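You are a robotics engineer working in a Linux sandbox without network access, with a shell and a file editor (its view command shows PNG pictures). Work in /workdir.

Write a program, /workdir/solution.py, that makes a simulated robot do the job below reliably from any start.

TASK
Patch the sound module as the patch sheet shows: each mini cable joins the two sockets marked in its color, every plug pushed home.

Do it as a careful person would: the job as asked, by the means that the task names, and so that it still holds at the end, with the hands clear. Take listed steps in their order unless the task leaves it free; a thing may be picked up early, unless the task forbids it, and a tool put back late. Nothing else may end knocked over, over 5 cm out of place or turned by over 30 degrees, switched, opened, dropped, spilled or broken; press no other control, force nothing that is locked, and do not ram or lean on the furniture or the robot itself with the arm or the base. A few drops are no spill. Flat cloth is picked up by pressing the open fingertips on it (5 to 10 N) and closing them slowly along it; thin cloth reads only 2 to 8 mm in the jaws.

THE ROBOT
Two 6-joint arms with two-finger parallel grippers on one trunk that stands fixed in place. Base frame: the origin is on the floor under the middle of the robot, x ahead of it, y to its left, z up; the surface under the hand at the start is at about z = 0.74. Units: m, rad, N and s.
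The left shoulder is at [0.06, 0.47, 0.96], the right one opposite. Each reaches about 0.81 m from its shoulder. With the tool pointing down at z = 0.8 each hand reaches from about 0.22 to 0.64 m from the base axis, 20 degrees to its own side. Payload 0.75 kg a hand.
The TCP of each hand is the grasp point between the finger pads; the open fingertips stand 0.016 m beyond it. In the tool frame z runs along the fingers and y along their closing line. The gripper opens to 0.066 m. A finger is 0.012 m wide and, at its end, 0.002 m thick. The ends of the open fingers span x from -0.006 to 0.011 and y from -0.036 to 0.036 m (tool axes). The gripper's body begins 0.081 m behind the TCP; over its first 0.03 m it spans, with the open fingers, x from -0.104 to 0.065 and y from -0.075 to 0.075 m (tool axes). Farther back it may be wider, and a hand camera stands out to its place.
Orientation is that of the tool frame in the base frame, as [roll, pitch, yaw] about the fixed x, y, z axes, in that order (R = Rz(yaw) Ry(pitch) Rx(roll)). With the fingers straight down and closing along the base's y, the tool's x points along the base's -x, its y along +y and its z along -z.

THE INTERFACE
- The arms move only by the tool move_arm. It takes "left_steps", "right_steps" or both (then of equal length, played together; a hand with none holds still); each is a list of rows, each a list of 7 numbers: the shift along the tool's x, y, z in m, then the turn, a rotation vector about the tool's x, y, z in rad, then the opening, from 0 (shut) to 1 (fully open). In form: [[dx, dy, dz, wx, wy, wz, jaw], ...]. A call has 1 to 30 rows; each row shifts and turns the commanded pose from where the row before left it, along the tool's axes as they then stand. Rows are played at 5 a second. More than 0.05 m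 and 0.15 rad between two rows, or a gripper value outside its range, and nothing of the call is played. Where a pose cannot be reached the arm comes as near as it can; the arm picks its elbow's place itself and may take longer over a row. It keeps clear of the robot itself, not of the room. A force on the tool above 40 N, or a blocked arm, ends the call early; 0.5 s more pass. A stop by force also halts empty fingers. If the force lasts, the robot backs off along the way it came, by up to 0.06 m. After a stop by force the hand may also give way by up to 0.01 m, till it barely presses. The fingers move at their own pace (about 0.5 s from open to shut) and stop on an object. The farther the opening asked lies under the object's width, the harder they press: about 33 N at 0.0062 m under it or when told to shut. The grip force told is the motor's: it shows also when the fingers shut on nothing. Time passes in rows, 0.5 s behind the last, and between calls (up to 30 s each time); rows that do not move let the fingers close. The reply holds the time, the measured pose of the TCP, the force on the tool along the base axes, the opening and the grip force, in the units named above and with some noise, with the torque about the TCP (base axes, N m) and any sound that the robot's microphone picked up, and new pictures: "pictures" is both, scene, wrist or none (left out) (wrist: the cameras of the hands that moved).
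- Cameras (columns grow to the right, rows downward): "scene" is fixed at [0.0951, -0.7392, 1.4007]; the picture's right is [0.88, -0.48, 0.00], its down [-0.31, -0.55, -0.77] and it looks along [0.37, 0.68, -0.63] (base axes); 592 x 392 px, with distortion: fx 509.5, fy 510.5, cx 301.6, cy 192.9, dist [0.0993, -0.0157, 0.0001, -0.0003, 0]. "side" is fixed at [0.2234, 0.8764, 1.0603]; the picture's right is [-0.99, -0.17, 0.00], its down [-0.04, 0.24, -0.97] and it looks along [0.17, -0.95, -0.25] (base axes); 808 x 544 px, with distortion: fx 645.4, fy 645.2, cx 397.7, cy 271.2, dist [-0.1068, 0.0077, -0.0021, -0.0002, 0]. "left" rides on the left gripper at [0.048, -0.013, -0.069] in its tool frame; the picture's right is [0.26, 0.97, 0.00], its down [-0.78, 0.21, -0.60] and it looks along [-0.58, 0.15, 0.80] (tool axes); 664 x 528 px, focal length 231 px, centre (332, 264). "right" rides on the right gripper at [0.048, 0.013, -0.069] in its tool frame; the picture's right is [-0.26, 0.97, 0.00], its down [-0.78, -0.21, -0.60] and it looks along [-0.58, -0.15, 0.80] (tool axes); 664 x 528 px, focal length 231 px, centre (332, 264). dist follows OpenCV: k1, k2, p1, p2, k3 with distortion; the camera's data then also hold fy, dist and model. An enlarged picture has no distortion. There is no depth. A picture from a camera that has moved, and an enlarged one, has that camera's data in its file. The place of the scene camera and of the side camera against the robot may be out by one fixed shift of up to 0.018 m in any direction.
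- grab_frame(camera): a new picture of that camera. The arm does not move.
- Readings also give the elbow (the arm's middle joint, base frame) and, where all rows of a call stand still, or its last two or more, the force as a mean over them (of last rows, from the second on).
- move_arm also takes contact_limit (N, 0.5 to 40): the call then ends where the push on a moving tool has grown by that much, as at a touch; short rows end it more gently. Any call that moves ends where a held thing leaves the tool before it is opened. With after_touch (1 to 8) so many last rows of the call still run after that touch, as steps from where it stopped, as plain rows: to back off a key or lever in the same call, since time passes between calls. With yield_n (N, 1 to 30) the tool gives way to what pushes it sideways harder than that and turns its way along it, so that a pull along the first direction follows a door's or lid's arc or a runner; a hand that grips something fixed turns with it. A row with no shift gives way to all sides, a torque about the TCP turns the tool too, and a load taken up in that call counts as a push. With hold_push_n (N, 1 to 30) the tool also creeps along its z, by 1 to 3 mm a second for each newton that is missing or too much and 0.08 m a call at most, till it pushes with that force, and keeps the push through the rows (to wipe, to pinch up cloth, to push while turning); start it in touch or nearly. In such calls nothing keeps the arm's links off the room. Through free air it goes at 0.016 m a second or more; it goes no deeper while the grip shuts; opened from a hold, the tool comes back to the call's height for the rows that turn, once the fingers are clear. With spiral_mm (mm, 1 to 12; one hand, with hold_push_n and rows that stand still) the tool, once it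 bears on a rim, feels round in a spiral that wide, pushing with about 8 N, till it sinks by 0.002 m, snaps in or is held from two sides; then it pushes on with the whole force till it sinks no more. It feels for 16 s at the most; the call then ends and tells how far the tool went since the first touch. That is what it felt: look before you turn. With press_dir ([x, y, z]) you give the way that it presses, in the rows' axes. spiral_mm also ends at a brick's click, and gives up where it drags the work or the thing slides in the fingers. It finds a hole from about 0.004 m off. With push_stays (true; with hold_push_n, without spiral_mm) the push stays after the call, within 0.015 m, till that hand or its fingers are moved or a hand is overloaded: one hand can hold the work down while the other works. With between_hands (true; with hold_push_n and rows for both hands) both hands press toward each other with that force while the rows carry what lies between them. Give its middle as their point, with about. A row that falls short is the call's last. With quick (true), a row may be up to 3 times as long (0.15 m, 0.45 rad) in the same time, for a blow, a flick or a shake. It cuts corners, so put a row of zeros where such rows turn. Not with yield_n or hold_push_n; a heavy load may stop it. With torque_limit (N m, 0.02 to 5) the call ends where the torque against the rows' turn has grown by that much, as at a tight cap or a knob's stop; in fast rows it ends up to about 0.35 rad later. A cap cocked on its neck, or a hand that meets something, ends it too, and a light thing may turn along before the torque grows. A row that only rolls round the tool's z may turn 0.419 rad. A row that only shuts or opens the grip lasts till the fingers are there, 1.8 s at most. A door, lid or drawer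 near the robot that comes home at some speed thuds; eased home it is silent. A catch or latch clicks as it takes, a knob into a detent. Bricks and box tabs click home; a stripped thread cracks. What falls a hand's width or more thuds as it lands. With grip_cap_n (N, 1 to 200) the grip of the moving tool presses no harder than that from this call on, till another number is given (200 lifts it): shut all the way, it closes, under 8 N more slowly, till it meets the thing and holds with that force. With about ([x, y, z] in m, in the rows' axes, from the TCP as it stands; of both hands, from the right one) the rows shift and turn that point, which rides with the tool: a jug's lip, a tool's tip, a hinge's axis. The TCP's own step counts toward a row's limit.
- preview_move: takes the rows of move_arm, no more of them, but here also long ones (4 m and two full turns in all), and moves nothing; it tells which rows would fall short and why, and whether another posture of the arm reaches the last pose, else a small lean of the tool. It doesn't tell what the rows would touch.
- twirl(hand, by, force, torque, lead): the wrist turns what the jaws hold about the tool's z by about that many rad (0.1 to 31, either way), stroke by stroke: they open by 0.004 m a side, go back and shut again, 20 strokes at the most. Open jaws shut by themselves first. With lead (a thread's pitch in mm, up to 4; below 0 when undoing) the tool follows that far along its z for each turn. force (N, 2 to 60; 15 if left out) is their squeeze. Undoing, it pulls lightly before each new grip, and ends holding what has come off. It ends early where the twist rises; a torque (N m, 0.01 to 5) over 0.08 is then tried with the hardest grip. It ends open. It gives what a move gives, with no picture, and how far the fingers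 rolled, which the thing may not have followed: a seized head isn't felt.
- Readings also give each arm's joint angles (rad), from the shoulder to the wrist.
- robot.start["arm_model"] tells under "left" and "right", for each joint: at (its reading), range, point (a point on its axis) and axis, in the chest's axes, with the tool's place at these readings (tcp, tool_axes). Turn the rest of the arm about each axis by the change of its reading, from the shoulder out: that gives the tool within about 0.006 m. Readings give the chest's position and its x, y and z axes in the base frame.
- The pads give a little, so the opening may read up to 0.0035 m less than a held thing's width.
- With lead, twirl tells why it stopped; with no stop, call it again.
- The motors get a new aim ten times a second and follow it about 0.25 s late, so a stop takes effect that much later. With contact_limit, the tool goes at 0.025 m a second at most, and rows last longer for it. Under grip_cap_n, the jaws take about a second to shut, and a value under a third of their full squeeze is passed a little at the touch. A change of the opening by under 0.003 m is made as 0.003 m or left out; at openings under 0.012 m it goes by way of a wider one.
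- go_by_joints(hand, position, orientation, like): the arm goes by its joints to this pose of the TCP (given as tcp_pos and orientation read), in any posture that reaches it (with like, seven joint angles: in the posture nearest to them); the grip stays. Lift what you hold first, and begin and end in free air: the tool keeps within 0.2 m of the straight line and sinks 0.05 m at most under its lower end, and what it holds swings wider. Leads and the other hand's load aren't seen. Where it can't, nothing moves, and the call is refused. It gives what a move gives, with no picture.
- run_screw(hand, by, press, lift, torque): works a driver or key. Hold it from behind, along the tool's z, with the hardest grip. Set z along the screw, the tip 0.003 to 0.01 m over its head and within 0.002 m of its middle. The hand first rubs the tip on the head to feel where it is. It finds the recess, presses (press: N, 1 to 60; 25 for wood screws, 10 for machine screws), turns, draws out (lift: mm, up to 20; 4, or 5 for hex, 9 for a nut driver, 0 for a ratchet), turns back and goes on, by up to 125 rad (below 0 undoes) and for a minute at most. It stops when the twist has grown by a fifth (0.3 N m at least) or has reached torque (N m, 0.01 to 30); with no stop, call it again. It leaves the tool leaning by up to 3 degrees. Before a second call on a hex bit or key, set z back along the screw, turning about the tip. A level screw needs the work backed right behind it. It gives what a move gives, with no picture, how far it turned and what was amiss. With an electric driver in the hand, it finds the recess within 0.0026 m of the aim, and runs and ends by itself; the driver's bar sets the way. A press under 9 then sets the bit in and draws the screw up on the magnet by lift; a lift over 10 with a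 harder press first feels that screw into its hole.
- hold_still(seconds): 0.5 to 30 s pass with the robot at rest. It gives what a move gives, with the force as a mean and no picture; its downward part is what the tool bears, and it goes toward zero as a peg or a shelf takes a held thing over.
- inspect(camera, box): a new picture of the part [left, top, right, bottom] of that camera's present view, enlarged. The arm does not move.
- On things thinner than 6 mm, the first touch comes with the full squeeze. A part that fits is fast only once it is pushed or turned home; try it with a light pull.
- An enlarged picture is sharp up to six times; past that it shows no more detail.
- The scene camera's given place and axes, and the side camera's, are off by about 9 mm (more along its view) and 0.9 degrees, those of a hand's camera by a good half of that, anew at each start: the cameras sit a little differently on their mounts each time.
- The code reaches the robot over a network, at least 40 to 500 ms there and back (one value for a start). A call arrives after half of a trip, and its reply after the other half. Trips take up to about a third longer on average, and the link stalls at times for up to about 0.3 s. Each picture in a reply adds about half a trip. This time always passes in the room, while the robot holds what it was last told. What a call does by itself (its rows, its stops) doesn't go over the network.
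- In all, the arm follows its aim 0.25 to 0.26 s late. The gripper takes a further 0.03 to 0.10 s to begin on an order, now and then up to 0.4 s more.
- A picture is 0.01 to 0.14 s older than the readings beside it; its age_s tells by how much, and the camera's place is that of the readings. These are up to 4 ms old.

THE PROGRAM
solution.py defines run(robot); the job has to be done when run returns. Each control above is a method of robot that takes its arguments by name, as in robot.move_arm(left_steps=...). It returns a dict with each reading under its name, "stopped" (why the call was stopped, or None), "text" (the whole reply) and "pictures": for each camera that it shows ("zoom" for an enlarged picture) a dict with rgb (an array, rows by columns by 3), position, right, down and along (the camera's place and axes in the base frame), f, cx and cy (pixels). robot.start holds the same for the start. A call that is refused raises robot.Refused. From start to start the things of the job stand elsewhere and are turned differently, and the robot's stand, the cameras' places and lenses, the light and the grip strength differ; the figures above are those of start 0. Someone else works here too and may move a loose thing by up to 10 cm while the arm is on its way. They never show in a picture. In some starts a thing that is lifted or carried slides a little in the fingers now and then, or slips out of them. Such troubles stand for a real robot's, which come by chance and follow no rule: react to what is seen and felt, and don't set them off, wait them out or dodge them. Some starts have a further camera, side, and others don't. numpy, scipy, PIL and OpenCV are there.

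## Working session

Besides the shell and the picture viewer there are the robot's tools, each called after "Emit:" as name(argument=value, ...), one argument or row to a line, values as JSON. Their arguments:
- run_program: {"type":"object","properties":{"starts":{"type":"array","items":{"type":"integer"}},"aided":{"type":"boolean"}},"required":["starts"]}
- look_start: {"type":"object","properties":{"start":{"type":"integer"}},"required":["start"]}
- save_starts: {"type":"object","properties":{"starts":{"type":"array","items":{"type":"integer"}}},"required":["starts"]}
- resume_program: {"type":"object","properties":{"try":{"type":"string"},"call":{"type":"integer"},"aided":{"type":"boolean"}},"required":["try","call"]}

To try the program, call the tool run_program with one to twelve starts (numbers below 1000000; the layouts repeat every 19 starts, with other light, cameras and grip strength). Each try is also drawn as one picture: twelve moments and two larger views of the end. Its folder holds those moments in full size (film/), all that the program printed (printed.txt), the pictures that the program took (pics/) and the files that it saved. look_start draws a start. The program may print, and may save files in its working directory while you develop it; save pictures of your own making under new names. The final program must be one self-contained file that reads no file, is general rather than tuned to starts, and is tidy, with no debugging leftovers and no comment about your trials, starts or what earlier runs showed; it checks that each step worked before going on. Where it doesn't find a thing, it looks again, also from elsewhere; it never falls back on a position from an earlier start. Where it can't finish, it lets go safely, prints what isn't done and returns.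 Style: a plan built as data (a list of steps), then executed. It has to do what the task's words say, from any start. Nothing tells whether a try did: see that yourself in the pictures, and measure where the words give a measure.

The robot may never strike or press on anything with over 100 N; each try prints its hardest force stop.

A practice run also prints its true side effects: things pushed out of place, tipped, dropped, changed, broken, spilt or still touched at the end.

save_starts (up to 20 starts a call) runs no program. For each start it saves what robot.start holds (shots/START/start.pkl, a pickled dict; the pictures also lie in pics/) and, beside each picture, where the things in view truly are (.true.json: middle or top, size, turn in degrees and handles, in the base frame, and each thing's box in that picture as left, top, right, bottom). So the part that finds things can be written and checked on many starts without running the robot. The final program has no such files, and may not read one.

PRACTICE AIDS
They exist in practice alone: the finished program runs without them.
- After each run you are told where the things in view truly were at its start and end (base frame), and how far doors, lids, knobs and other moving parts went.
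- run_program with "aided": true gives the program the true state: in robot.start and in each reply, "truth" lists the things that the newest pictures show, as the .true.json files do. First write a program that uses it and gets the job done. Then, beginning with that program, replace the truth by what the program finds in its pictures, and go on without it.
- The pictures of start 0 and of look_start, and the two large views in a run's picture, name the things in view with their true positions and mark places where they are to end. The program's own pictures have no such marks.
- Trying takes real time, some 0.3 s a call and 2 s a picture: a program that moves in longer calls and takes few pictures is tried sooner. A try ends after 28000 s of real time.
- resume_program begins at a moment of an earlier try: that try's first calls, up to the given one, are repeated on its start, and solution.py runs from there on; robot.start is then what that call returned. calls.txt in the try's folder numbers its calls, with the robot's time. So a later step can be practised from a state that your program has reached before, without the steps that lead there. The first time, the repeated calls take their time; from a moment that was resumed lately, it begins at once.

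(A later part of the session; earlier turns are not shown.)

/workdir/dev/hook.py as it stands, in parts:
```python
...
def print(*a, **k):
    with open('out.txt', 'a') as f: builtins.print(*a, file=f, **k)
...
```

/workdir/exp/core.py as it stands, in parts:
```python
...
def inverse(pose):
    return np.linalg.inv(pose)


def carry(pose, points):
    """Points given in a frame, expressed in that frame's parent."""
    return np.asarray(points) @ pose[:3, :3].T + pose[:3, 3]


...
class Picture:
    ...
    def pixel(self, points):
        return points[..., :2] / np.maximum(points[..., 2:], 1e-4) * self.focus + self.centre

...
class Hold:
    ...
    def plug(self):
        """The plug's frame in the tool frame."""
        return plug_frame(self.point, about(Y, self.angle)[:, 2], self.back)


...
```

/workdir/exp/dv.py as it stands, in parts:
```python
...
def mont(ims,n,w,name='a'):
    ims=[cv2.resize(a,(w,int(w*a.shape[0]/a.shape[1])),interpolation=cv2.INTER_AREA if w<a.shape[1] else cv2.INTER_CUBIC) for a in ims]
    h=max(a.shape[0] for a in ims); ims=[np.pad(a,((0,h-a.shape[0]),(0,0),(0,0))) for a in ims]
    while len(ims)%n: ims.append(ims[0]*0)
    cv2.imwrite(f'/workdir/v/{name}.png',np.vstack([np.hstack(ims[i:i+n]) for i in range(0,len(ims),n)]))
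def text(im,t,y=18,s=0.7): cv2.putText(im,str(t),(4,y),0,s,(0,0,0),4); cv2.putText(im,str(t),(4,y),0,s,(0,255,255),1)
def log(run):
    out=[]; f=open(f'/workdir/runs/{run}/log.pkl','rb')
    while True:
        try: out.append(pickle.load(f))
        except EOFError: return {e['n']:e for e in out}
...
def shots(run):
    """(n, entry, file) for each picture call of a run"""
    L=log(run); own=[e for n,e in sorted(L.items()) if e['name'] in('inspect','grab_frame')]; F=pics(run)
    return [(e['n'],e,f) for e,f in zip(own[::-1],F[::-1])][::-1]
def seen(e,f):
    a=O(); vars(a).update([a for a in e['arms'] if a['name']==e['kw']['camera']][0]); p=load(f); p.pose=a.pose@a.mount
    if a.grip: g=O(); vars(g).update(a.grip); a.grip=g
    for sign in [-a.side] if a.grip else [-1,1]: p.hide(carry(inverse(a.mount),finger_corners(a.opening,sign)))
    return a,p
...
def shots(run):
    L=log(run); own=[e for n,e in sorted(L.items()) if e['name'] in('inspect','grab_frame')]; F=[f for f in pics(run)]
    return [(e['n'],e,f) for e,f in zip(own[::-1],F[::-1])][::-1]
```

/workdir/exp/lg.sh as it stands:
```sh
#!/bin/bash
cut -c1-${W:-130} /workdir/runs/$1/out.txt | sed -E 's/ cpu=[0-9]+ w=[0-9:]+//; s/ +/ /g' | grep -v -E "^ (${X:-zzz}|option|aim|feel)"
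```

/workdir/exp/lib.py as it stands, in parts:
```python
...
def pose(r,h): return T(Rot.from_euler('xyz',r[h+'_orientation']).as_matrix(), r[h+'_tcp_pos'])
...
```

```bash
cd /workdir; for s in 0 1 2 5 18; do echo "=== $s"; X="home|approach|grip|stretched|pick \[|panel|hover|shut|order" W=100 exp/lg.sh 028_start$s; done
```

```text
=== 0
[8 t=8] pick green
 not seen 0.025
 not seen 0.025
 touch 0.8 0.7569 [-15.9 8.5 13.8]
[36 t=45] take_hanging right
 not seen 0.025
green: the right hand pushes the green plug away
[51 t=63] recover green
[54 t=64] recover green
[57 t=65] recover green
[60 t=66] take_hanging right
 not seen 0.07
 not seen 0.06
[78 t=85] take_hanging right
 STOPPED 80 stopped in row 2 (right hand): the held thing left the tool; the commanded pose is now
 not seen 0.045
 not seen 0.06
 not seen 0.045
[101 t=111] take_hanging left
 STOPPED 103 stopped in row 2 (left hand): the held thing left the tool; the commanded pose is now
 not seen 0.045
 not seen 0.06
 not seen 0.045
[122 t=139] hover
[122 t=139] spread
[128 t=149] enter ('left', (1, 1), 48)
 pin [-0. 0.9 27.5] [-0.4 0.3] 248 0.83 [-4.2 2.2 1.1] 2
 pin [ 0.2 -0.7 7.8] [-0.3 -0.7] 197 0.77 [ 1.6 -0.3 1.8] 3
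 try [-2.5 0. ]
 pin [1.3 2. 4.8] [-0.6 0.5] 192 0.77 [-1.2 0.9 0.3] 4
 pin [ 0.3 -1.1 -3.4] [-2.3 -1. ] 189 0.77 [-1.7 2.1 4.7] 5
 wiggle
 pin [ 0.4 -2.7 -3.8] [-3.1 -1.6] 186 0.75 [-5.8 5.1 8.3] 6
[138 t=161] enter ('right', (1, 2), 48)
 pin [ 3.3 2.9 33.1] [-0.2 2.7] 118 0.77 [-3.2 -5.4 2.8] 1
 pin [0.1 0.7 9.8] [0.2 0.1] 123 0.77 [-2.8 -5.7 1.4] 2
 try [-2.5 0. ]
 pin [ 0.9 0. -3.8] [ 0.1 -1.4] 133 0.75 [-1. -1.4 5.2] 3
 wiggle
 pin [-3.3 -0.7 -3.3] [-9.1 -4.6] 127 0.71 [ 0. -3.1 6.3] 1
 pin [-1.9 -1.4 30.5] [-1.6 -0. ] 125 0.83 [ 3.4 5.4 -2.5] 2
 pin [3.9 1.6 7.1] [7.6 1.4] 133 0.8 [-3.3 -5.1 2.3] 1
 pin [ 0.7 3.6 13.8] [1.4 1.1] 125 0.79 [-1.6 -1.3 -3.2] 2
 pin [ 0.7 0.3 11.4] [-0.3 0.4] 123 0.78 [-2.7 -3.6 0.3] 3
 try [-2. 0.]
 pin [ 0.9 -0.4 -4.2] [-0.1 -1.4] 134 0.73 [-1.3 -1.8 7.9] 4
 wiggle
 pin [ 2. 0.5 -4.7] [-0.3 -1.9] 121 0.68 [-2.4 -3.2 6.8] 5
[158 t=183] push_home ('right', (1, 2), 48)
 pin [-0.8 -0.4 -4.1] [-4.8 -3.4] 127 0.7 [-2.4 -3.2 6.8] 6
 HEARD 160 heard: snap
 push 30 True [-1.2 -1. -9.9] [3.3 5. 5.2]
 pin [ 3.3 0.5 -15.1] [4.7 0.8] 118 0.55 [3.3 5. 5.2] 1
[163 t=189] push_home ('left', (1, 1), 48)
 pin [ 0.4 -3.6 -4.4] [-2.9 -1.2] 192 0.78 [-2.1 2.7 7.9] 7
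 HEARD 165 heard: snap
 push 30 True [-1.4 2.1 -9.6] [-2.1 2.7 5.8]
 pin [ -0. 0.3 -12.6] [-0.6 -2.5] 153 0.73 [-2.1 2.7 5.8] 1
end 17:46:46 194.6 {(1, 1), (1, 2)}
=== 1
[8 t=9] pick green
 touch -0.1 0.7545 [-10.3 14.6 22.9]
[24 t=36] take_hanging right
[41 t=58] take_hanging left
[58 t=81] hover
[58 t=81] spread
[64 t=92] enter ('left', (1, 1), 48)
 pin [ 3.5 -2.8 29.4] [ 1.9 -6.2] 281 0.87 [-2.5 4.6 2.2] 1
 pin [-2.5 -0.8 8.2] [0.6 0.6] 159 0.71 [-3.8 4.5 1.5] 2
 try [-2.5 0. ]
 pin [-0.7 1.1 4. ] [0.3 1.2] 156 0.72 [-3.6 3.6 1.6] 3
 pin [ 1.8 -1.4 12.8] [0.8 0.7] 186 0.78 [ 2.3 -1.3 -2.2] 4
 pin [ 0.3 -2.1 -3.8] [-0.2 1.2] 153 0.74 [-2.7 2.8 5.4] 5
 wiggle
 pin [ 0.3 -1.6 -4.2] [-1.3 8.8] 149 0.7 [-3.3 3.8 8.1] 1
[76 t=106] enter ('right', (1, 2), 48)
 pin [ 2.9 -0.5 32.2] [-1.5 3.3] 109 0.75 [-2.9 -2.9 1.3] 1
 pin [ 1.7 1.9 10. ] [2.4 0.2] 122 0.79 [-2.3 -3.8 2.1] 2
 try [-2.5 0. ]
 pin [-3. 2.3 5.6] [3.4 0.1] 130 0.75 [1.4 2.3 0.2] 3
 pin [-1.2 -1.3 6. ] [ 1.6 -0.4] 124 0.72 [ 0.2 -0.9 1.3] 4
 pin [-0.5 2.3 7.3] [1. 0.2] 122 0.74 [0.1 0. 2. ] 5
 pin [-4.7 -1.2 -0.3] [-6.5 -3. ] 123 0.68 [-3.2 -4.5 9.7] 1
 pin [-2. 2. 33.6] [ 1.6 -0.4] 115 0.77 [ 2.3 4. -2.2] 2
 pin [1.1 0.8 7. ] [-0.3 0.3] 130 0.84 [-1.5 -3.3 1.1] 3
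 try [-2. 0.]
 pin [ 1. 0. -4.5] [ 0.9 -1.2] 134 0.75 [-2.5 -3.5 7.2] 4
 wiggle
 pin [ 1.2 -0. -6.8] [ 1.2 -2. ] 124 0.66 [-2.2 -4.9 5.7] 5
[96 t=127] push_home ('right', (1, 2), 48)
 pin [ 1. 0. -6.8] [ 1.1 -2. ] 124 0.66 [-2.2 -4.9 5.7] 6
 HEARD 98 heard: snap
 push 30 True [-0.3 -0.8 -7.2] [-8.2 -7.2 8.1]
 pin [ 0.9 -0.5 -14.1] [ 0.9 -2. ] 121 0.6 [-8.2 -7.2 8.1] 7
[101 t=132] push_home ('left', (1, 1), 48)
 pin [ 0.1 -0.8 -4.2] [-2.5 14.2] 127 0.65 [-1.9 1.4 7.1] 1
 HEARD 103 heard: snap
 push 30 True [-1. 2.8 -9.8] [-0.5 3.9 7.6]
 pin [ 1. -7. -15.] [ 1.5 -12.1] 82 0.52 [-0.5 3.9 7.6] 1
end 17:43:23 138.1 {(1, 1), (1, 2)}
=== 2
[8 t=10] pick green
 touch 4.3 0.7565 [-6.9 5.7 24.8]
[24 t=44] take_hanging right
[36 t=65] take_hanging left
[51 t=90] hover
[51 t=90] spread
[57 t=103] enter ('left', (1, 1), 48)
 pin [ 2.2 -3.9 26.8] [ 0.9 -3.6] 271 0.82 [-4.5 1. 1.2] 2
 pin [ 3.3 -2.4 9.3] [ 1.2 -1.9] 246 0.8 [-4.2 3.2 1.4] 3
 try [-2.5 0. ]
 pin [2.1 1.8 4.8] [ 1.3 -1. ] 240 0.81 [ 0.6 -0.3 0.3] 4
 pin [-3.3 2.4 -0.2] [-3.1 10.1] 234 0.8 [-3.3 1.4 8. ] 1
 pin [-1.8 2.1 31.5] [-0.5 1. ] 278 0.85 [ 4.1 -2.9 -2.5] 2
 pin [ 0.7 -1.5 6.7] [ 0.1 -0.9] 246 0.81 [-3.9 1.3 3. ] 3
 try [-2. 0.]
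 pin [ 3.5 -2.6 16.9] [ 0.2 -0. ] 257 0.82 [ 3.4 -1.1 -3.6] 4
 pin [ 4.1 0. 14. ] [0.3 0.6] 251 0.81 [ 3.1 -2. -3.1] 5
 pin [ 0.5 -1.6 -5.1] [-1. 1.] 222 0.72 [-0.4 1.5 6.9] 1
 wiggle
 pin [ 0.7 -1.8 -5.9] [-2.2 0.9] 218 0.72 [-2. 2.5 7.7] 2
[77 t=132] enter ('right', (1, 2), 48)
 pin [-3.2 -4.6 28.1] [-9.4 -1. ] 122 0.82 [-3.7 -6.2 2.5] 1
 pin [-1.5 -0.2 8.9] [0.2 0.1] 128 0.87 [1.8 0.7 0.7] 2
 try [-2.5 0. ]
 pin [ 0.2 -0. -5.4] [-1.5 -0.9] 138 0.84 [-0.6 -2. 4.9] 1
 wiggle
 pin [ 1.6 0.5 -6.6] [-0.7 -1.2] 130 0.82 [ 0.7 -1.6 3.5] 2
[85 t=144] push_home ('right', (1, 2), 48)
 pin [ 1.2 0.3 -6.5] [-1.1 -1.4] 133 0.82 [ 0.7 -1.6 3.5] 3
 HEARD 87 heard: snap
 push 30 True [-1.2 -0.7 -7.5] [-0.6 -1.8 3.1]
 pin [ 6.6 2. -15.2] [10.7 3. ] 115 0.61 [-0.6 -1.8 3.1] 1
[90 t=152] push_home ('left', (1, 1), 48)
 pin [ 0.3 -1.4 -6.8] [-2.8 1.7] 209 0.7 [-1.4 1.2 7. ] 3
 HEARD 92 heard: snap
 push 30 True [-1.2 1.6 -7.2] [ 6.9 -8.9 -1.7]
 pin [ 0.7 -1.9 -13.3] [ 1.5 -3.8] 187 0.7 [ 6.9 -8.9 -1.7] 1
end 17:40:36 159.1 {(1, 1), (1, 2)}
=== 5
[8 t=9] pick green
 touch 3.3 0.7571 [-11.6 3.2 14.2]
[24 t=38] take_hanging right
[39 t=60] take_hanging right
[54 t=77] take_hanging right
 not seen 0.045
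 not seen 0.045
[73 t=101] take_hanging right
[90 t=121] take_hanging right
green: the plugs sit badly in the hands
[105 t=139] recover green
[109 t=142] take_hanging right
[124 t=160] take_hanging right
[141 t=180] take_hanging right
[156 t=198] take_hanging left
[171 t=221] hover
[171 t=221] spread
[177 t=232] enter ('left', (1, 1), 48)
 pin [-0.1 -2.4 26.1] [-0.3 0.4] 259 0.83 [-3.7 1.3 1.3] 2
 pin [-1.4 0.8 5.2] [-0.1 -0.2] 226 0.79 [ 1.2 -0.4 1.1] 3
 try [-2.5 0. ]
 pin [2.5 1.1 4.9] [ 0.4 -1.1] 240 0.82 [-0.8 0.6 0. ] 4
 pin [ 4.1 1.1 11.3] [ 1.1 -1.5] 255 0.83 [ 1.9 -0.6 -2.8] 5
 pin [-0.2 -0. -6.2] [-0.7 -2.6] 205 0.79 [-2.6 1.1 5.3] 6
[187 t=244] enter ('right', (1, 2), 56)
 pin [-1. -1.9 35.4] [-2.7 3.1] 84 0.71 [-2.8 -4.5 1.6] 1
 pin [ 1.4 -0.4 8.8] [1.3 0.9] 95 0.58 [-2.3 -6.5 3.2] 2
 try [-2.5 0. ]
 pin [-0.3 -0.8 3.3] [1.2 0.2] 100 0.55 [-3. -6.6 4.3] 3
 pin [-0.9 1. 10.9] [-2.1 -1.2] 95 0.61 [ 1.7 1. -3.4] 1
 pin [ 3. 1.9 -4.8] [-0.6 -2.1] 91 0.54 [-6.1 -9.1 4.8] 1
[197 t=256] push_home ('right', (1, 2), 56)
 pin [ 3. 1.9 -5. ] [-0.4 -2.1] 87 0.54 [-6.1 -9.1 4.8] 2
 HEARD 199 heard: snap
 SHORT 199 n: row 2 (row 2: joint 2 at its end (1 is at the shoulder); short by 0.011 m and 0.017 
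 push 30 True [-2.3 -2.1 -9. ] [ 8.6 11. 0. ]
 pin [ 9.3 6.2 -13.7] [13.5 9.4] 85 0.52 [ 8.6 11. 0. ] 1
[203 t=263] push_home ('left', (1, 1), 48)
 pin [ 0.1 -0.4 -7.5] [-0.6 -2.5] 191 0.77 [-0.9 2.6 4.7] 7
 HEARD 205 heard: snap
 push 30 True [-0.3 -0.6 -6.5] [-3.6 3.5 4.2]
 pin [ 2.8 -6.3 -14.6] [ 4.7 -12.3] 165 0.74 [-3.6 3.5 4.2] 1
end 17:53:59 269.1 {(1, 1), (1, 2)}
=== 18
[8 t=8] pick green
 touch 5.1 0.7562 [-11.3 6.7 11.6]
[24 t=34] take_hanging right
[36 t=49] take_hanging left
[51 t=70] hover
[51 t=70] spread
[57 t=80] enter ('left', (1, 1), 48)
 pin [ 0.1 1.3 27.8] [ 0. -0.5] 260 0.82 [-5.7 4.3 0.2] 2
 pin [ 0.6 -1.1 8.7] [ 0.8 -1.9] 253 0.83 [-3.7 3.1 1.6] 3
 try [-2.5 0. ]
 pin [ 1.9 -0.3 6.2] [ 1.1 -1.8] 248 0.82 [-0.8 -0.3 0.9] 1
 pin [-0.5 1. 3.8] [ 0.8 -1.8] 234 0.78 [-2.4 -0.2 1.7] 2
 pin [ 1.1 0.4 13.3] [ 1.5 -2.2] 254 0.83 [ 3.9 -2.7 -3.4] 3
 pin [ 0. -0.1 -4.8] [0.1 2.1] 226 0.79 [-4.9 2.2 6.8] 1
 wiggle
 pin [-0.1 0.4 -5.1] [-2.4 7.2] 239 0.83 [-7.1 6.3 7.9] 1
[71 t=95] enter ('right', (1, 2), 48)
 pin [ 5. -4. 28.2] [ 6.7 -0.9] 122 0.84 [-3.4 -5.1 1.6] 1
 pin [-0.8 0.5 8.6] [-0.5 -0. ] 135 0.83 [-3.3 -4.8 1.1] 2
 try [-2.5 0. ]
 pin [-0.3 -0.1 -3.5] [-0.4 -4.1] 136 0.78 [-1.4 -4.2 5.6] 1
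 wiggle
 pin [-1.2 -0.6 -3.6] [-5.3 -8.3] 135 0.78 [-4. -4.8 7.8] 1
[79 t=104] push_home ('right', (1, 2), 48)
 pin [-1.2 -0.6 -3.6] [-5.5 -8.3] 135 0.78 [-4. -4.8 7.8] 2
 push 30 False [ -1.2 -2.6 -10.4] [1.8 3. 4.1]
 pin [ 1.9 0.4 -9.5] [4.7 0.3] 128 0.69 [1.8 3. 4.1] 1
 push 37 False [ 0.3 -0.2 -4.5] [0.7 0.7 3.5]
 pin [ 4.9 1.1 -12.3] [9.6 1.4] 116 0.63 [0.7 0.7 3.5] 1
green: the green plug did not go home
[86 t=112] recover green
[88 t=114] hover
[90 t=118] push_home ('right', (1, 2), 48)
 STOPPED 92 stopped in row 5 (right hand): the force on the tool passed its limit at 40 N (the rea
green: a move ended early (stopped in row 5 (right hand): the force on the tool passed its limit at 
[92 t=120] recover green
[94 t=124] draw_out ('left', (1, 1), 48)
[96 t=126] take_hanging right
[110 t=144] take_hanging right
[125 t=161] hover
[125 t=161] spread
[132 t=174] enter ('left', (1, 1), 48)
 pin [ 1.8 3.9 26.8] [2.8 4.5] 275 0.85 [-5.2 2.7 1.6] 1
 pin [ 1.1 -0.1 8.5] [-0.1 0.2] 262 0.83 [-4.4 3.7 1.8] 2
 try [-2.5 0. ]
 pin [-0.1 -0.1 -3.8] [-4.6 -0.9] 244 0.77 [-3.1 3.8 7.7] 1
 wiggle
 pin [ 0.1 -0.4 -4. ] [-6.3 0.3] 245 0.79 [-5.8 5.6 7.1] 2
[140 t=184] enter ('right', (1, 2), 48)
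 pin [ 2.6 -2.1 28.2] [ 1.6 -0.5] 121 0.81 [-4.3 -5. 0.8] 2
 pin [-0.2 0.1 7.9] [ 1.1 -0. ] 133 0.79 [-3.7 -4.4 0.8] 3
 try [-2.5 0. ]
 pin [ 2. 0.5 -3.8] [ 0.3 -5.5] 129 0.77 [-3.3 -1.8 4.7] 1
 wiggle
 pin [ 0. -0. -3.4] [-4.8 -8.3] 125 0.75 [-4.3 -7.8 6.9] 1
 pin [ 0.2 1. 31.9] [-1.9 -0.1] 120 0.85 [ 2.7 5.7 -2.7] 2
 pin [ 0.7 -0.3 8. ] [-0.9 0.2] 131 0.81 [ 0.8 -0.5 1.6] 3
 try [-2. 0.]
 pin [ 1.2 1. -3.4] [-0.1 -0.9] 131 0.71 [-3.2 -4.6 6. ] 4
 wiggle
 pin [-0.4 -0.3 -3. ] [-1.3 -4.8] 132 0.71 [-2.2 -4.6 6.3] 1
 try [-4.5 0. ]
 pin [ 2. 5.2 18.5] [-2.6 -3.3] 112 0.83 [ 3.3 4.4 -2.8] 2
 pin [-2.6 1.5 12.8] [-5.7 -4.3] 130 0.84 [ 1.3 3.7 -3.8] 3
 pin [-0.7 -0.6 -3.2] [-4.2 -5.5] 136 0.69 [-2.6 -2.5 6.8] 4
 wiggle
 pin [ 0.3 0.3 -3.6] [-3.4 -5.9] 133 0.7 [-2.2 -3.2 6.6] 5
[164 t=211] push_home ('right', (1, 2), 48)
 pin [ 0.2 0.2 -3.7] [-4. -6.2] 135 0.69 [-2.2 -3.2 6.6] 6
 HEARD 166 heard: snap
 push 30 True [ -1.6 -2.4 -10.3] [2.8 3.2 2.7]
 pin [ 2.5 0.6 -14.2] [4.8 1.2] 135 0.61 [2.8 3.2 2.7] 1
[169 t=218] push_home ('left', (1, 1), 48)
 pin [ 0.2 -1. -4.2] [-7.4 1.7] 234 0.82 [-4.1 3.1 7.8] 3
 HEARD 171 heard: snap
 push 30 True [-2.8 1.4 -9.8] [1.5 0.5 4.5]
 pin [ 0.4 -1.6 -14. ] [ 0.3 -4.5] 187 0.65 [1.5 0.5 4.5] 1
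end 17:54:27 223.7 {(1, 1), (1, 2)}
```

```bash
cd /workdir; cat src/e_plug.py; sed -n 1,200p src/d_board.py
```

```text
# --------------------------------------------------------------------- plugs
# A plug's frame has its origin at the pin's tip and its z along the pin, away from the cable.

PIN, BARREL_END, PLUG_END = 0.014, 0.040, 0.050
PIN_RADIUS, BARREL_RADIUS = 0.00175, 0.0055
PLUG_MIDDLE = 0.027


def plug_frame(point, axis, back=0.0):
    """The frame of a plug whose axis passes through point, so far back from its tip."""
    return frame(aligning(Z, axis), point + back * axis)


def on_axis(plug, back):
    return plug[:3, 3] - np.multiply.outer(back, plug[:3, 2])


def plug_radius(back):
    return np.interp(back, (0, 0.0025, PIN, PIN + 1e-6, BARREL_END, BARREL_END + 1e-6, PLUG_END, PLUG_END + 1e-6),
                     (0.001, PIN_RADIUS, PIN_RADIUS, BARREL_RADIUS, BARREL_RADIUS, 0.0045, 0.0028, PIN_RADIUS))


SIDE_BACKS = np.r_[np.linspace(0.0152, 0.0388, 12), np.linspace(0.0415, 0.0488, 4), np.linspace(0.0035, 0.011, 4)]
RIM_ANGLES = np.array([-60, -50, -40, -30, 30, 40, 50, 60]) * DEG
ON_PIN = np.r_[np.tile(SIDE_BACKS < PIN, 2), np.zeros(len(RIM_ANGLES), bool)]
ON_RIM = np.arange(len(ON_PIN)) >= 2 * len(SIDE_BACKS)


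def plug_outline(plug, inner=False):
    """Points of a plug's silhouette, seen from the origin, and their outward directions.

    They lie on both sides and on the front rim; inner asks for the rim's near arc, which
    lies inside the silhouette when the front face shows.
    """
    tip, axis = plug[:3, 3], plug[:3, 2]
    side = unit(np.cross(axis, tip))
    near = np.cross(axis, side)
    radius = plug_radius(SIDE_BACKS)[:, None]
    lean = radius / abs(tip @ near)
    points = [on_axis(plug, SIDE_BACKS) + radius * (sign * side * np.sqrt(1 - lean.clip(0, 1) ** 2) + lean * near)
              for sign in (-1, 1)]
    rim = on_axis(plug, PIN)
    bulge = near if inner or rim @ axis > 0 else -near
    points.append(rim + BARREL_RADIUS * (np.outer(np.sin(RIM_ANGLES), side) + np.outer(np.cos(RIM_ANGLES), bulge)))
    return np.vstack(points), np.repeat([-side, side, axis], [len(part) for part in points], 0)


def nudged(plug, step):
    """The plug shifted by step[:3] and turned about its middle by step[3:]."""
    return plug_frame(on_axis(plug, PLUG_MIDDLE) + step[:3], unit(plug[:3, 2] + plug[:3, :2] @ step[3:]), PLUG_MIDDLE)


def fit_plug(picture, likeness, plug, plane, slack):
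    """Fit a plug's silhouette to the picture: its frame in the camera and the share that matches.

    The plug is expected in the plane z = 0 of the given frame, within slack (metres, radians).
    """
    offsets, steps = np.linspace(-1, 1, 33), np.diag([1e-5] * 3 + [1e-3] * 2)
    for reach in (0.005, 0.003, 0.0015, 0.001, 0.0008):
        points, ways = plug_outline(plug)
        if not points[:, 2].min() > 0.03:
            return plug, 0
        seen, scale = picture.pixel(points), picture.focus / points[:, 2].mean()
        outward = unit(picture.pixel(points + 1e-4 * ways) - seen)[:, None]
        span, step = max(reach * scale, 2.5), max(reach * scale / 16, 0.7)
        lines = np.array([picture.pixel(plug_outline(plug, True)[0]), seen])[:, :, None] + outward * span * offsets[:, None]
        inner, outer = (sample(picture.smooth, lines + sign * step * outward) for sign in (-1, 1))
        contrast = np.sqrt(length(inner - outer) / length(inner).mean(2, keepdims=True)).mean(0)
        inner, outer = (sample(likeness, line + sign * (step + 1.8) * outward) for line, sign in zip(lines, (-1, 1)))
        gate = np.where(ON_PIN[:, None], 0.5 * (reach < 0.002), np.clip(inner - 0.7 * outer, 0, 0.7) / 0.7)
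        offset, strength = peaks(contrast * gate * (1 - 0.3 * offsets ** 2), offsets)
        shown = picture.shows(seen, 3) & picture.clear(seen)
        found, sharp = seen + outward[:, 0] * (offset * span)[:, None], shown & (strength > 0.08)
        noise = 0.25 + 0.00004 * scale

        def misses(plug):
            across = ((picture.pixel(plug_outline(plug)[0]) - found) * outward[:, 0]).sum(1)
            height = (on_axis(plug, PLUG_MIDDLE) - plane[:3, 3]) @ plane[:3, 2]
            return np.r_[across / noise, height / slack[0], plug[:3, 2] @ plane[:3, 2] / slack[1]]

        for narrowing in (1, 0.5, 0.25, 0.15):
            miss = misses(plug)
            slopes = np.transpose([(misses(nudged(plug, step)) - miss) / step.max() for step in steps])
            width = max(1.5, 0.6 * span * narrowing / noise)
            weight = np.r_[sharp * np.where(ON_PIN, 0.15, 0.3) / (1 + (miss[:-2] / width) ** 2) ** 2, 1, 1]
            pull = slopes.T * weight * (1 if reach < 0.002 else np.r_[np.full(len(sharp), width ** -2), 1, 1])
            plug = nudged(plug, -np.linalg.solve(pull @ slopes + np.diag([1e4] * 3 + [10] * 2), pull @ miss))
    hits = sharp & (abs(misses(plug)[:-2]) < 3)
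    fit_plug.last = found, hits, shown  # DEV
    if (hits & ON_RIM).sum() < 3 or (hits & ~ON_PIN).sum() < 14:
        return plug, 0
    return plug, hits[~ON_PIN].sum() / shown[~ON_PIN].sum()


@functools.cache
def plug_template(angle, cell):
    """Weights that reward a plug's colour on its body and punish it around; centred on its middle."""
    half = int(0.034 / cell) + 1
    x, y = (np.indices((6 * half + 3,) * 2) - (3 * half + 1)) * cell / 3
    back = PLUG_MIDDLE - x * np.cos(angle) - y * np.sin(angle)
    aside = abs(y * np.cos(angle) - x * np.sin(angle))
    body = (back > PIN) & (back < 0.058) & (aside < plug_radius(back))
    around = (back > 0.005) & (back < 0.058) & (aside < 0.0095) & ((back < PIN - 0.001) | (aside > plug_radius(back) + 0.001))
    weights = (body / body.sum() - around / around.sum()).astype(np.float32)
    return 9 * cv2.resize(weights, (2 * half + 1,) * 2, interpolation=cv2.INTER_AREA)


def spot_plugs(picture, likeness, plane, spread, swing, scales):
    """Rough frames of plug-shaped patches in a plane, the likeliest first.

    They lie within spread of the plane's origin and point within swing of its x.
    """
    cell = 0.0014
    axis = np.arange(-spread - 0.035, spread + 0.035, cell)
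    x, y = np.meshgrid(axis, axis, indexing="ij")
    points = carry(plane, np.stack([x, y, 0 * x], -1))
    pixels = picture.pixel(points)
    soft = blur(likeness, max(0.3, 0.4 * cell * picture.focus / length(plane[:3, 3])))
    flat = sample(soft, pixels) * picture.shows(pixels) * (np.hypot(x, y) < spread + 0.035)
    rows, columns = np.nonzero(blur(flat, 2) > 0.55)
    if not len(rows):
        return []
    window = np.s_[max(0, rows.min() - 25):rows.max() + 25, max(0, columns.min() - 25):columns.max() + 25]
    flat, points = flat[window], points[window]
    angles = np.arange(-swing, swing + 0.01, 12 * DEG)
    kinds = list(itertools.product(angles, scales))
    scores = np.array([cv2.filter2D(flat, -1, plug_template(angle, cell / scale)) for angle, scale in kinds])
    best = scores.max(0)
    tops = np.argwhere((best == cv2.dilate(best, np.ones((13, 13)))) & (best > 0.33))
    plugs = []
    for i, j in tops[np.argsort(-best[tuple(tops.T)])[:4]]:
        angle, scale = kinds[scores[:, i, j].argmax()]
        plugs.append(plug_frame(points[i, j] / scale, plane[:3, :3] @ about(Z, angle)[:, 0], PLUG_MIDDLE))
    return plugs


# ------------------------------------------- the panel, the sheet, the fingers

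TABLE_Z, PANEL_Z = 0.74, 0.785
SHEET_SLOPE, SHEET_FOOT, SHEET_TOP, SHEET_SIDE = 61 * DEG, -0.204, 0.097, 0.21
# Sockets as (row, column): row 0 is at the front, column 0 on the left.
SOCKETS = [(row, column) for row in range(3) for column in range(6) if row < 2 or column > 3]


def edge(start, end, light, count):
    """Rows of (point, tangent, direction to the light side) along a straight edge."""
    return np.c_[np.linspace(start, end, count), np.tile([*unit(np.subtract(end, start)), *light], (count, 1))]


def edge_pixels(picture, pose, edges):
    """Pixels of edge points, their normals in the picture, and pixels per metre across them."""
    points, tangents, light = edges[:, :3], edges[:, 3:6], edges[:, 6:]
    seen = picture.pixel(carry(pose, points))
    across = unit((picture.pixel(carry(pose, points + 1e-4 * tangents)) - seen)[:, ::-1] * (1, -1))
    scale = ((picture.pixel(carry(pose, points + 1e-4 * light)) - seen) * across).sum(1) * 1e4
    return seen, across * np.sign(scale)[:, None], abs(scale)


def fit_edges(picture, pose, edges, reaches, stiffness=(1e4,) * 3 + (1e2,) * 3, anchor=None):
    """Pull a rigid model's edges onto the picture's: its pose in the camera, hits and hit rate."""
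    offsets = np.linspace(-1, 1, 25)
    for reach in reaches:
        seen, across, scale = edge_pixels(picture, pose, edges)
        shown = picture.shows(seen, 4) & (carry(pose, edges[:, :3])[:, 2] > 0.02) & picture.clear(seen)
        if shown.sum() < 20:
            return pose, 0, 0
        points, seen, across = edges[shown, :3], seen[shown], across[shown]
        span = np.maximum(scale[shown] * reach, 2.5)
        line = seen[:, None] + across[:, None] * np.outer(span, offsets)[..., None]
        light, dark = (sample(picture.level, line + sign * across[:, None]) for sign in (1, -1))
        rise = (light - dark) / light.mean(1, keepdims=True)
        offset, strength = peaks(rise * (1 - 0.4 * offsets ** 2), offsets)
        found, sharp = seen + across * (offset * span)[:, None], strength > 0.08
        for narrowing in 0.7 ** np.arange(6):
            placed = carry(pose, points)
            miss = ((found - picture.pixel(placed)) * across).sum(1)
            slope = picture.slope(placed, across)
            weight = sharp / (1 + (miss / np.maximum(0.4, 0.5 * span * narrowing)) ** 2) ** 2
            pose = stepped(pose, np.c_[slope, np.cross(placed, slope)], miss, weight, stiffness, anchor)
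    hits = sharp & (abs(miss) < 0.8)
    return pose, hits.sum(), np.average(hits, weights=scale[shown].clip(1, 4000))


def stepped(pose, slopes, misses, weights, stiffness, anchor=None):
    """The pose after one least-squares step; a stiffness holds it toward the anchor."""
    drift = np.eye(4) if anchor is None else pose @ inverse(anchor)
    pull = slopes.T * weights
    step = np.linalg.solve(pull @ slopes + np.diag(stiffness),
                           pull @ misses - stiffness * np.r_[drift[:3, 3], rotation_vector(drift)])
    return frame(rotation(step[3:]), step[:3]) @ pose


class Board:
    """A light, flat face with the sockets as dark dots, column lines, headers and a border.

    Its frame has x along the columns, y to the left and z out of the face.
    """

    def __init__(self, pitch, radius, header, back, side):
        self.pitch, self.radius = np.array(pitch), radius
        self.dots = np.array([[(r - 1) * pitch[0], (2.5 - c) * pitch[1], 0] for r, c in SOCKETS])
        turns = about(Z, np.arange(16) * np.pi / 8)
        edges = [np.c_[dot + radius * turns[..., 0], turns[..., 1], turns[..., 0]] for dot in self.dots]
        front, rear = header + 0.004, back - 0.005
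        for sign in (-1, 1):
            for y in np.arange(-2, 3) * pitch[1] + sign * 0.0004:
                edges.append(edge((front, y, 0), (rear, y, 0), sign * Y, 10))
            edges.append(edge((front, sign * side, 0), (rear, sign * side, 0), -sign * Y, 20))
        for y in (np.arange(6) - 2.5) * pitch[1]:
            edges.append(edge((header, y - 0.4 * pitch[1], 0), (header, y + 0.4 * pitch[1], 0), X, 8))
        self.edges = np.vstack(edges + [edge((back, -0.95 * side, 0), (back, 0.95 * side, 0), -X, 30)])

    def dot(self, socket):
        return self.dots[SOCKETS.index(socket)]

    def fit(self, picture, pose):
        return fit_edges(picture, pose, self.edges, (0.003, 0.002, 0.001, 0.001))

    def dark_dots(self, picture, guess, spread):
        """Places in the guessed plane where the picture shows dots of the right size."""
        cell = self.radius / 6
        half = self.pitch * (1.6, 3.1) + spread
        x, y = np.meshgrid(*(np.arange(-h, h, cell / 2) for h in half), indexing="ij")
        pixels = picture.pixel(carry(guess, np.stack([x, y, 0 * x], -1)))
        flat = np.where(picture.shows(pixels), np.log(sample(picture.level, pixels)), 0)
        flat = blur(cv2.resize(flat, None, fx=0.5, fy=0.5, interpolation=cv2.INTER_AREA), 0.8)
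        cells = np.stack(np.indices(flat.shape)[::-1], -1)
        contrast = np.sort([sample(flat, cells + 8.5 * way) - sample(flat, cells + 4 * way)
                            for way in about(Z, np.arange(12) * np.pi / 6)[:, :2, 0]], 0).clip(None, 0.6)
        score = contrast[1] - 0.3 * (contrast[10] - contrast[1]) + 0.1 * contrast.mean(0).clip(0)
        tops = np.argwhere((score == cv2.dilate(score, np.ones((11, 11)))) & (score > 0.04))
        return (tops[np.argsort(-score[tuple(tops.T)])[:40]] + 0.25) * cell - half

    @staticmethod
    def pose_from_dots(picture, guess, dots, pixels):
        pose, dots, across = guess, np.repeat(dots, 2, 0), np.tile(np.eye(2), (len(dots), 1))
        for narrowing in 0.6 ** np.arange(8):
            placed = carry(pose, dots)
            metres = placed[:, 2] / picture.focus
            miss = ((np.repeat(pixels, 2, 0) - picture.pixel(placed)) * across).sum(1) * metres
            slope = picture.slope(placed, across) * metres[:, None]
            weight = 1 / (1 + (miss / (0.03 * narrowing + 0.001)) ** 2)
            pose = stepped(pose, np.c_[slope, np.cross(placed, slope)], miss, weight, (1e-3,) * 3 + (1e-4,) * 3, guess)
        return pose

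    def settle(self, picture, pose, pixels):
        """Fit the board from a rough pose: first to the nearest of the dots at these pixels, then to edges."""
        rays, eye = picture.ray(pixels) @ pose[:3, :3], inverse(pose)[:3, 3]
        gaps = length(self.dots[:, None] - eye + rays * eye[2] / rays[:, 2:])
        near = gaps.min(1, initial=1) < 0.011
        if near.sum() >= 4:
            pose = self.pose_from_dots(picture, pose, self.dots[near], pixels[gaps.argmin(1)[near]])
        return self.fit(picture, pose)

    def find(self, picture, guess, spread, marks=()):
        """The board's pose in the camera's frame, within spread of the guess, or None.

        marks are pairs of a point on the board and the colour that it has.
        """
        places = self.dark_dots(picture, guess, spread)
        pixels = picture.pixel(carry(guess, np.c_[places, np.zeros(len(places))]))
        seen, model = places @ (1, 1j), self.dots[:, :2] @ (1, 1j)
        matches = set()
        for a, b in itertools.permutations(seen, 2):
            twist = (b - a) / (1j * self.pitch[1])
            if abs(abs(twist) - 1) > 0.25 or abs(np.angle(twist)) > 0.45:
                continue
            for dot in model[abs(model - a) < 1.3 * spread]:
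                gaps = abs((a + twist * (model - dot))[:, None] - seen)
                near = gaps.min(1) < 0.005 + 0.05 * abs(model - dot)
                if near.sum() >= 3:
                    matches.add(tuple(np.where(near, gaps.argmin(1), -1)))
        steps = [step for step in (seen[:5, None] - model).ravel() if abs(step) < min(spread, 0.045)]
        starts = [guess @ shift((step.real, step.imag, 0)) for step in [0j] + steps[:5]]
        starts += [self.pose_from_dots(picture, guess, self.dots[match >= 0], pixels[match[match >= 0]])
                   for match in map(np.array, sorted(matches, key=lambda m: m.count(-1))[:4])]
        likeness = {colour: picture.likeness(colour) for _, colour in marks}

        def merit(fit):
            spots = [(picture.pixel(carry(fit[0], [point])), colour) for point, colour in marks]
            shares = [sample(likeness[colour], spot)[0] for spot, colour in spots if picture.shows(spot) & picture.clear(spot)]
            return fit[1] * fit[2] * (0.3 + np.mean(shares + [0.5]))

        def best_of(starts):
            return max([fit for start in starts for fit in (self.fit(picture, start), self.settle(picture, start, pixels))], key=merit)

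        best = best_of(starts)
        # The pattern repeats: where the guess is loose, the neighbouring readings must fit worse.
        for _ in range(4 if spread > 0.02 else 0):
            rival = best_of([best[0] @ shift([*step, 0]) for step in [(0, 1), (0, -1), (1, 0), (-1, 0)] * self.pitch])
            if merit(rival) <= merit(best):
                break
            best = rival
        self.last = best  # DEV
        return best[0] if best[1] >= (70 if spread > 0.02 else 30) and best[2] >= 0.45 else None


PANEL = Board((0.046, 0.048), 0.0061, header=-0.0761, back=0.073, side=0.1485)
SHEET = Board((0.0472, 0.0622), 0.0085, header=-0.0747, back=0.064, side=0.188)


def finger_edges(opening, sign):
    """The outline of one finger's end as the hand's camera sees it, in the tool frame."""
    edges = np.vstack([edge((0.0008, 0, 0.016), (0.0075, 0, 0.016), Z, 6),
                       edge((-0.0013, 0, 0.014), (-0.0071, 0, -0.019), -X, 14),
                       edge((0.0117, -0.0012, 0.010), (0.0155, 0.0042, -0.006), X + Y, 10)])
    edges[:, 1] += opening / 2
    return edges * np.tile((1, sign, 1), 3)


def finger_corners(opening, sign):
    """Points whose hull is what one finger hides from the hand's camera."""
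    corners = np.array([(-0.001, 0, 0.0165), (0.009, 0, 0.0165), (-0.013, 0, -0.052),
                        (0.023, 0.015, -0.038), (0, 0.04, -0.05)])
    return (corners + opening / 2 * Y) * (1, sign, 1)


def find_mount(picture, mount, opening):
    """The camera's true pose in the tool frame, from where it sees the open fingertips; or None."""
    edges = np.vstack([finger_edges(opening, sign) for sign in (-1, 1)])
    tool = inverse(mount)
    across = 3 * edge_pixels(picture, tool, edges)[1]
    shifts = np.transpose(combinations(*[np.linspace(-0.012, 0.012, 19)] * 3))
    pixels = picture.pixel(carry(tool, edges[:, :3]) + shifts[:, None])
    contrast = np.log(sample(picture.level, pixels + across) / sample(picture.level, pixels - across))
    best = shift(shifts[contrast.clip(-0.5, 0.7).sum(1).argmax()]) @ tool
    pose, _, rate = fit_edges(picture, best, edges, (0.002, 0.001, 0.001), (1e4,) * 3 + (5e3,) * 3, tool)
    return inverse(pose) if rate > 0.7 else None
```

```bash
cd /workdir; cat src/c_picture.py src/h_survey.py; cat exp/t10.py; ls exp
```

```text
# ------------------------------------------------------------------ pictures

# Colours as (log red/green, log blue/green).
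COLOURS = {"green": (-0.29, -0.42), "yellow": (0.28, -1.12), "red": (1.0, -0.26),
           "purple": (0.38, 0.35), "blue": (-0.15, 0.19), "orange": (0.7, -0.9)}
BACKGROUND = [(0.04, -0.05), (0.12, -0.22), (0.26, -0.48), (0.38, -0.62), (0.47, -0.5), (0.3, -0.25), (0, -0.25)]


def sample(image, pixels):
    """The image's values at pixel positions of any array shape."""
    shape = pixels.shape[:-1]
    grid = np.clip(pixels, -1e4, 1e4).astype(np.float32).reshape(-1, shape[-1], 2)
    values = cv2.remap(image, grid[..., 0], grid[..., 1], cv2.INTER_LINEAR, borderMode=cv2.BORDER_REPLICATE)
    return values.reshape(shape + image.shape[2:])


def blur(image, sigma):
    return cv2.GaussianBlur(image.astype(np.float32), (0, 0), sigma)


def peaks(scores, offsets):
    """For each row of scores: the offset of its peak, between samples, and the peak's height."""
    k = np.clip(scores.argmax(1), 1, len(offsets) - 2)
    before, top, after = (scores[np.arange(len(k)), k + i] for i in (-1, 0, 1))
    part = np.clip(0.5 * (before - after) / np.minimum(before - 2 * top + after, -1e-9), -1, 1)
    return offsets[k] + part * (offsets[1] - offsets[0]), top


def colour_tables():
    """For each colour, a table from chroma (50 cells a unit, 0 in the middle) to likeness, 0 to 1."""
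    chroma = np.stack(np.meshgrid(*[np.arange(-100, 101) / 50] * 2), -1)[:, :, None]
    gaps = {name: length(chroma - np.outer((0.8, 1, 1.2), colour)).min(2) for name, colour in COLOURS.items()}
    background = length(chroma - BACKGROUND).min(2)
    rivals = {name: np.min([background] + [gaps[other] for other in gaps if other != name], 0) for name in gaps}
    return {name: np.clip(0.5 + 1.1 * (rivals[name] - gaps[name]) / (rivals[name] + gaps[name]), 0, 1).astype(np.float32)
            for name in gaps}


COLOUR_TABLES = colour_tables()


class Picture:
    """A hand camera's picture, with its pinhole model and its pose in the base frame."""

    def __init__(self, data):
        self.rgb, self.focus = data["rgb"], data["f"]
        self.centre = np.array([data["cx"], data["cy"]]) - 0.5
        self.size = np.array(self.rgb.shape[1::-1])
        axes = Rotation.from_matrix(np.transpose([data["right"], data["down"], data["along"]]))
        self.pose = frame(axes.as_matrix(), data["position"])
        self.smooth = blur(self.rgb, 0.8) + 12
        self.level = 0.5 * (self.smooth.min(2) + self.smooth.mean(2))
        self.hidden = np.zeros(self.level.shape, np.uint8)

    def pixel(self, points):
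        return points[..., :2] / np.maximum(points[..., 2:], 1e-4) * self.focus + self.centre

    def ray(self, pixels):
        slope = (pixels - self.centre) / self.focus
        return unit(np.concatenate([slope, np.ones_like(slope[..., :1])], -1))

    def slope(self, points, across):
        """How far points move across the picture, in given directions, per metre of their shift."""
        depth = points[:, 2:]
        return np.c_[across, -(across * points[:, :2]).sum(1, keepdims=True) / depth] * self.focus / depth

    def shows(self, pixels, border=1):
        return ((pixels >= border) & (pixels <= self.size - 1 - border)).all(-1)

    def hide(self, corners):
        """Mark what lies behind the hull of these points as hidden."""
        cv2.fillConvexPoly(self.hidden, cv2.convexHull(self.pixel(corners).round().astype(np.int32)), 1)

    def clear(self, pixels):
        return sample(self.hidden, pixels) == 0

    def likeness(self, colour):
        """How much each pixel looks like this colour, from 0 to 1."""
        chroma = np.log(self.smooth[..., ::2] / self.smooth[..., 1:2])
        return sample(COLOUR_TABLES[colour], 100 + 50 * chroma)



# ------------------------------------------------------------- finding things

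def levelled(camera, board, slope=0.0):
    """A board's pose in the base frame, with the tilt error of the camera's pose taken out."""
    seen = camera @ board
    up = seen[:3, :3] @ (np.sin(slope), 0, np.cos(slope))
    return shift(camera[:3, 3]) @ frame(aligning(up, Z)) @ shift(-camera[:3, 3]) @ seen


def plugs_in(picture, colour, plane, spread, swing, scales, slack):
    """Plugs of a colour in a picture, as frames in the base frame; plane is where to expect them."""
    likeness, plane = picture.likeness(colour), inverse(picture.pose) @ plane
    fits = [fit_plug(picture, likeness, plug, plane, slack)
            for plug in spot_plugs(picture, likeness, plane, spread, swing, scales)]
    return [picture.pose @ plug for plug, share in sorted(fits, key=lambda fit: -fit[1])
            if share > 0.58 and abs(carry(inverse(plane), on_axis(plug, PLUG_MIDDLE))[2]) < 0.06 + slack[0] / 3]


class Survey:
    """Finds the module, the sheet and the loose cables with the hands' cameras."""

    def __init__(self, rig):
        self.rig, self.world, self.arms = rig, rig.world, rig.arms
        self.lying = {}

    def view(self, arm, target, distance, pitch=0.0):
        """Joints that point the hand at a target from a distance, near the wished pitch."""
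        turns, tilts, rolls, ways = combinations(np.arange(-90, 91, 15) * DEG, np.arange(-15, 46, 7.5) * DEG,
                                                 np.arange(-90, 91, 30) * DEG, distance * np.array([1, 1.2, 1.45]))
        poses = frame(attitude(turns, pitch + tilts, rolls), target) @ shift(np.outer(-ways, Z) - 0.02 * X)
        wished = attitude(0, pitch)
        costs = 3 * length(poses[:, :3, 2] - wished[:, 2]) + length(poses[:, :3, 0] - wished[:, 0]) + 2 * ways / distance
        return self.rig.cheapest(arm, poses, costs, "a view", room=0.06)

    def find_module(self):
        """Find the panel from above, and see where each camera sits on its hand."""
        guess, panels, unseen = shift((0.43, 0, PANEL_Z)), [], list(self.arms)
        for pitch, x in ((8, 0.32), (-5, 0.3), (25, 0.34), (15, 0.26)):
            self.rig.route({arm: arm.solve(frame(attitude(0, pitch * DEG), (x, 0.13 * arm.side, 1.1)))[0]
                            for arm in self.arms})
            for arm in self.arms:
                picture = self.rig.look(arm)
                mount = find_mount(picture, arm.mount, arm.opening) if arm in unseen else None
                if mount is not None:
                    arm.mount = mount
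                    unseen.remove(arm)
                camera = arm.pose @ arm.mount
                panel = PANEL.find(picture, inverse(camera) @ guess, 0.17)
                if panel is not None:
                    panels.append(levelled(camera, panel))
            if len(panels) >= 2 and not unseen:
                break
        if unseen or not panels or np.ptp(panels, axis=0)[:3, 3].max() > 0.06:
            raise Trouble("the module was not seen clearly")
        self.world.place_panel(panels)

    def read_sheet(self):
        """Find the sheet behind the module and read which sockets each colour joins."""
        guess = frame(about(Y, -SHEET_SLOPE), self.world.panel[:3, 3] + (0.22, 0, 0.135))
        self.world.sheet = guess @ shift(0.04 * Z)
        for arm in sorted(self.arms, key=lambda arm: -arm.side * guess[1, 3]) * 2:
            other = self.rig.other(arm)
            self.rig.route({arm: self.view(arm, guess[:3, 3], 0.36, 60 * DEG), other: other.home})
            picture = self.rig.look(arm, guess[:3, 3] - 0.02 * Z, 0.46)
            sheet = SHEET.find(picture, inverse(picture.pose) @ guess, 0.13)
            if sheet is None:
                continue
            guess = levelled(picture.pose, sheet, SHEET_SLOPE)
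            guess[2, 3] = TABLE_Z - SHEET_FOOT * np.sin(SHEET_SLOPE)
            self.world.sheet = guess
            discs = picture.pixel(carry(sheet, SHEET.dots[:, None] + 0.004 * about(Z, np.arange(6))[..., 0]))
            if not (picture.shows(discs) & picture.clear(discs)).all():
                continue
            shares = {colour: sample(picture.likeness(colour), discs).mean(1) for colour in COLOURS}
            wiring = {colour: [socket for socket, part in zip(SOCKETS, share) if part > 0.6]
                      for colour, share in shares.items() if share.max() > 0.6}
            if wiring and all(len(sockets) == 2 for sockets in wiring.values()):
                self.world.wiring = wiring
                return
        raise Trouble("the patch sheet could not be read")

    def places(self):
        """Places to search: beside the module first, then all around it and on it."""
        return [carry(self.world.panel, (x, y, TABLE_Z - PANEL_Z))
                for x, y in ((-0.05, 0.3), (-0.05, -0.3), (-0.15, 0.2), (-0.15, -0.2), (-0.15, 0), (0.08, 0.27),
                             (0.08, -0.27), (-0.14, 0.42), (-0.14, -0.42), (0.03, 0.45), (0.03, -0.45), (0, 0.08), (0, -0.08))]

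    def note_plugs(self, picture, colour, place, spread, scales):
        """The plugs of a colour that lie around a place; remembers where they are."""
        plane = shift([*place[:2], TABLE_Z + 0.008])
        plugs = plugs_in(picture, colour, plane, spread, np.pi, scales, (0.015, 0.15))[:2]
        if plugs:
            self.lying[colour] = np.mean([on_axis(plug, PLUG_MIDDLE) for plug in plugs], 0)
        return plugs

    def find_cables(self):
        """Look at the table on both sides of the module and note where the plugs lie."""
        places = dict(zip(self.arms, self.places()))
        self.rig.route({arm: self.view(arm, place, 0.3, 5 * DEG) for arm, place in places.items()})
        for arm, place in places.items():
            picture = self.rig.look(arm, place, 0.46)
            for colour in self.world.wiring:
                self.note_plugs(picture, colour, place, 0.24, (1,))

    def search(self, colour):
        """Look for a cable where it fell or last lay, then all around; yields pictures and the plugs in them."""
        known = [self.rig.dropped.pop(colour, None), self.lying.get(colour)]
        for place in [place for place in known if place is not None] + self.places():
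            place = np.array([*place[:2], TABLE_Z])
            arm = min(self.arms, key=lambda arm: length(place - arm.shoulder))
            other = self.rig.other(arm)
            over_module = (abs(carry(inverse(self.world.panel), place)[:2]) < (0.13, 0.19)).all()
            arm.jaw, other.jaw, arm.grip, other.grip = 1.0, 1.0, None, None
            self.rig.route({arm: self.view(arm, place, 0.22 if over_module else 0.15), other: other.home})
            picture = self.rig.look(arm, place, 0.26)
            plugs = self.note_plugs(picture, colour, place, 0.16, (1, 1.2))
            if plugs:
                yield picture, plugs
from dv import *
ims=[]
for arg in sys.argv[2:]:
    run,ns=arg.split(':'); S=shots(run)
    for n,e,f in S:
        if str(n) in ns.split(','):
            a,p=seen(e,f); im=cv2.imread(f); text(im,f'{run[-6:]} {n} {a.name}'); ims.append(im)
k=int(sys.argv[1]); mont(ims,k,1860//k)
D.npy
__pycache__
cam.py
cj.py
core.py
ds.py
dv.py
e1.py
e2.py
e3.py
ed.py
fr.py
fr2.py
geo.py
gs.py
hp.py
lay.pkl
lay.py
lg.sh
lib.py
mock.py
mod0.pkl
mod0.py
mont.py
moves.pkl
newfit.py
pk.py
pz.py
q1.py
sheet0.py
sw.py
t1.py
t10.py
t11.py
t12.py
t13.py
t14.py
t15.py
t16.py
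t17.py
t18.py
t19.py
t2.py
t20.py
t21.py
t22.py
t23.py
t24.py
t25.py
t3.py
t30.py
t31.py
t4.py
t5.py
t6.py
t7.py
t8.py
t9.py
vis.py
```

```bash
cd /workdir; cat > exp/t32.py <<'E'
from dv import *
# list the pictures after feel moves, cropped round the pin
ims=[]
for run in sys.argv[1:]:
    L=log(run); S={n:(e,f) for n,e,f in shots(run)}
    for n,e in L.items():
        if e['name']=='move_arm' and any(len(v)==15 for k,v in e['kw'].items() if k.endswith('steps')) and n+1 in S and len([k for k in e['kw'] if k.endswith('steps')])==1:
            e2,f=S[n+1]; a,p=seen(e2,f)
            if not a.grip or a.pose[2,3]>.85: continue
            u=p.pixel(carry(inverse(a.mount),a.grip.plug[:3,3])).astype(int); im=cv2.imread(f); r=int(p.focus*0.16)
            c=cv2.copyMakeBorder(im,300,300,300,300,0)[u[1]+300-r:u[1]+300+r,u[0]+300-r:u[0]+300+r].copy()
            c=cv2.resize(c,(370,370),interpolation=cv2.INTER_CUBIC); text(c,f'{run[9:]} {n} {a.name}'); ims.append(c)
print(len(ims)); mont(ims[:20],5,370)
E
cd exp; python3 t32.py 028_start3 028_start9 028_start17 028_start2
```

```text
17
```

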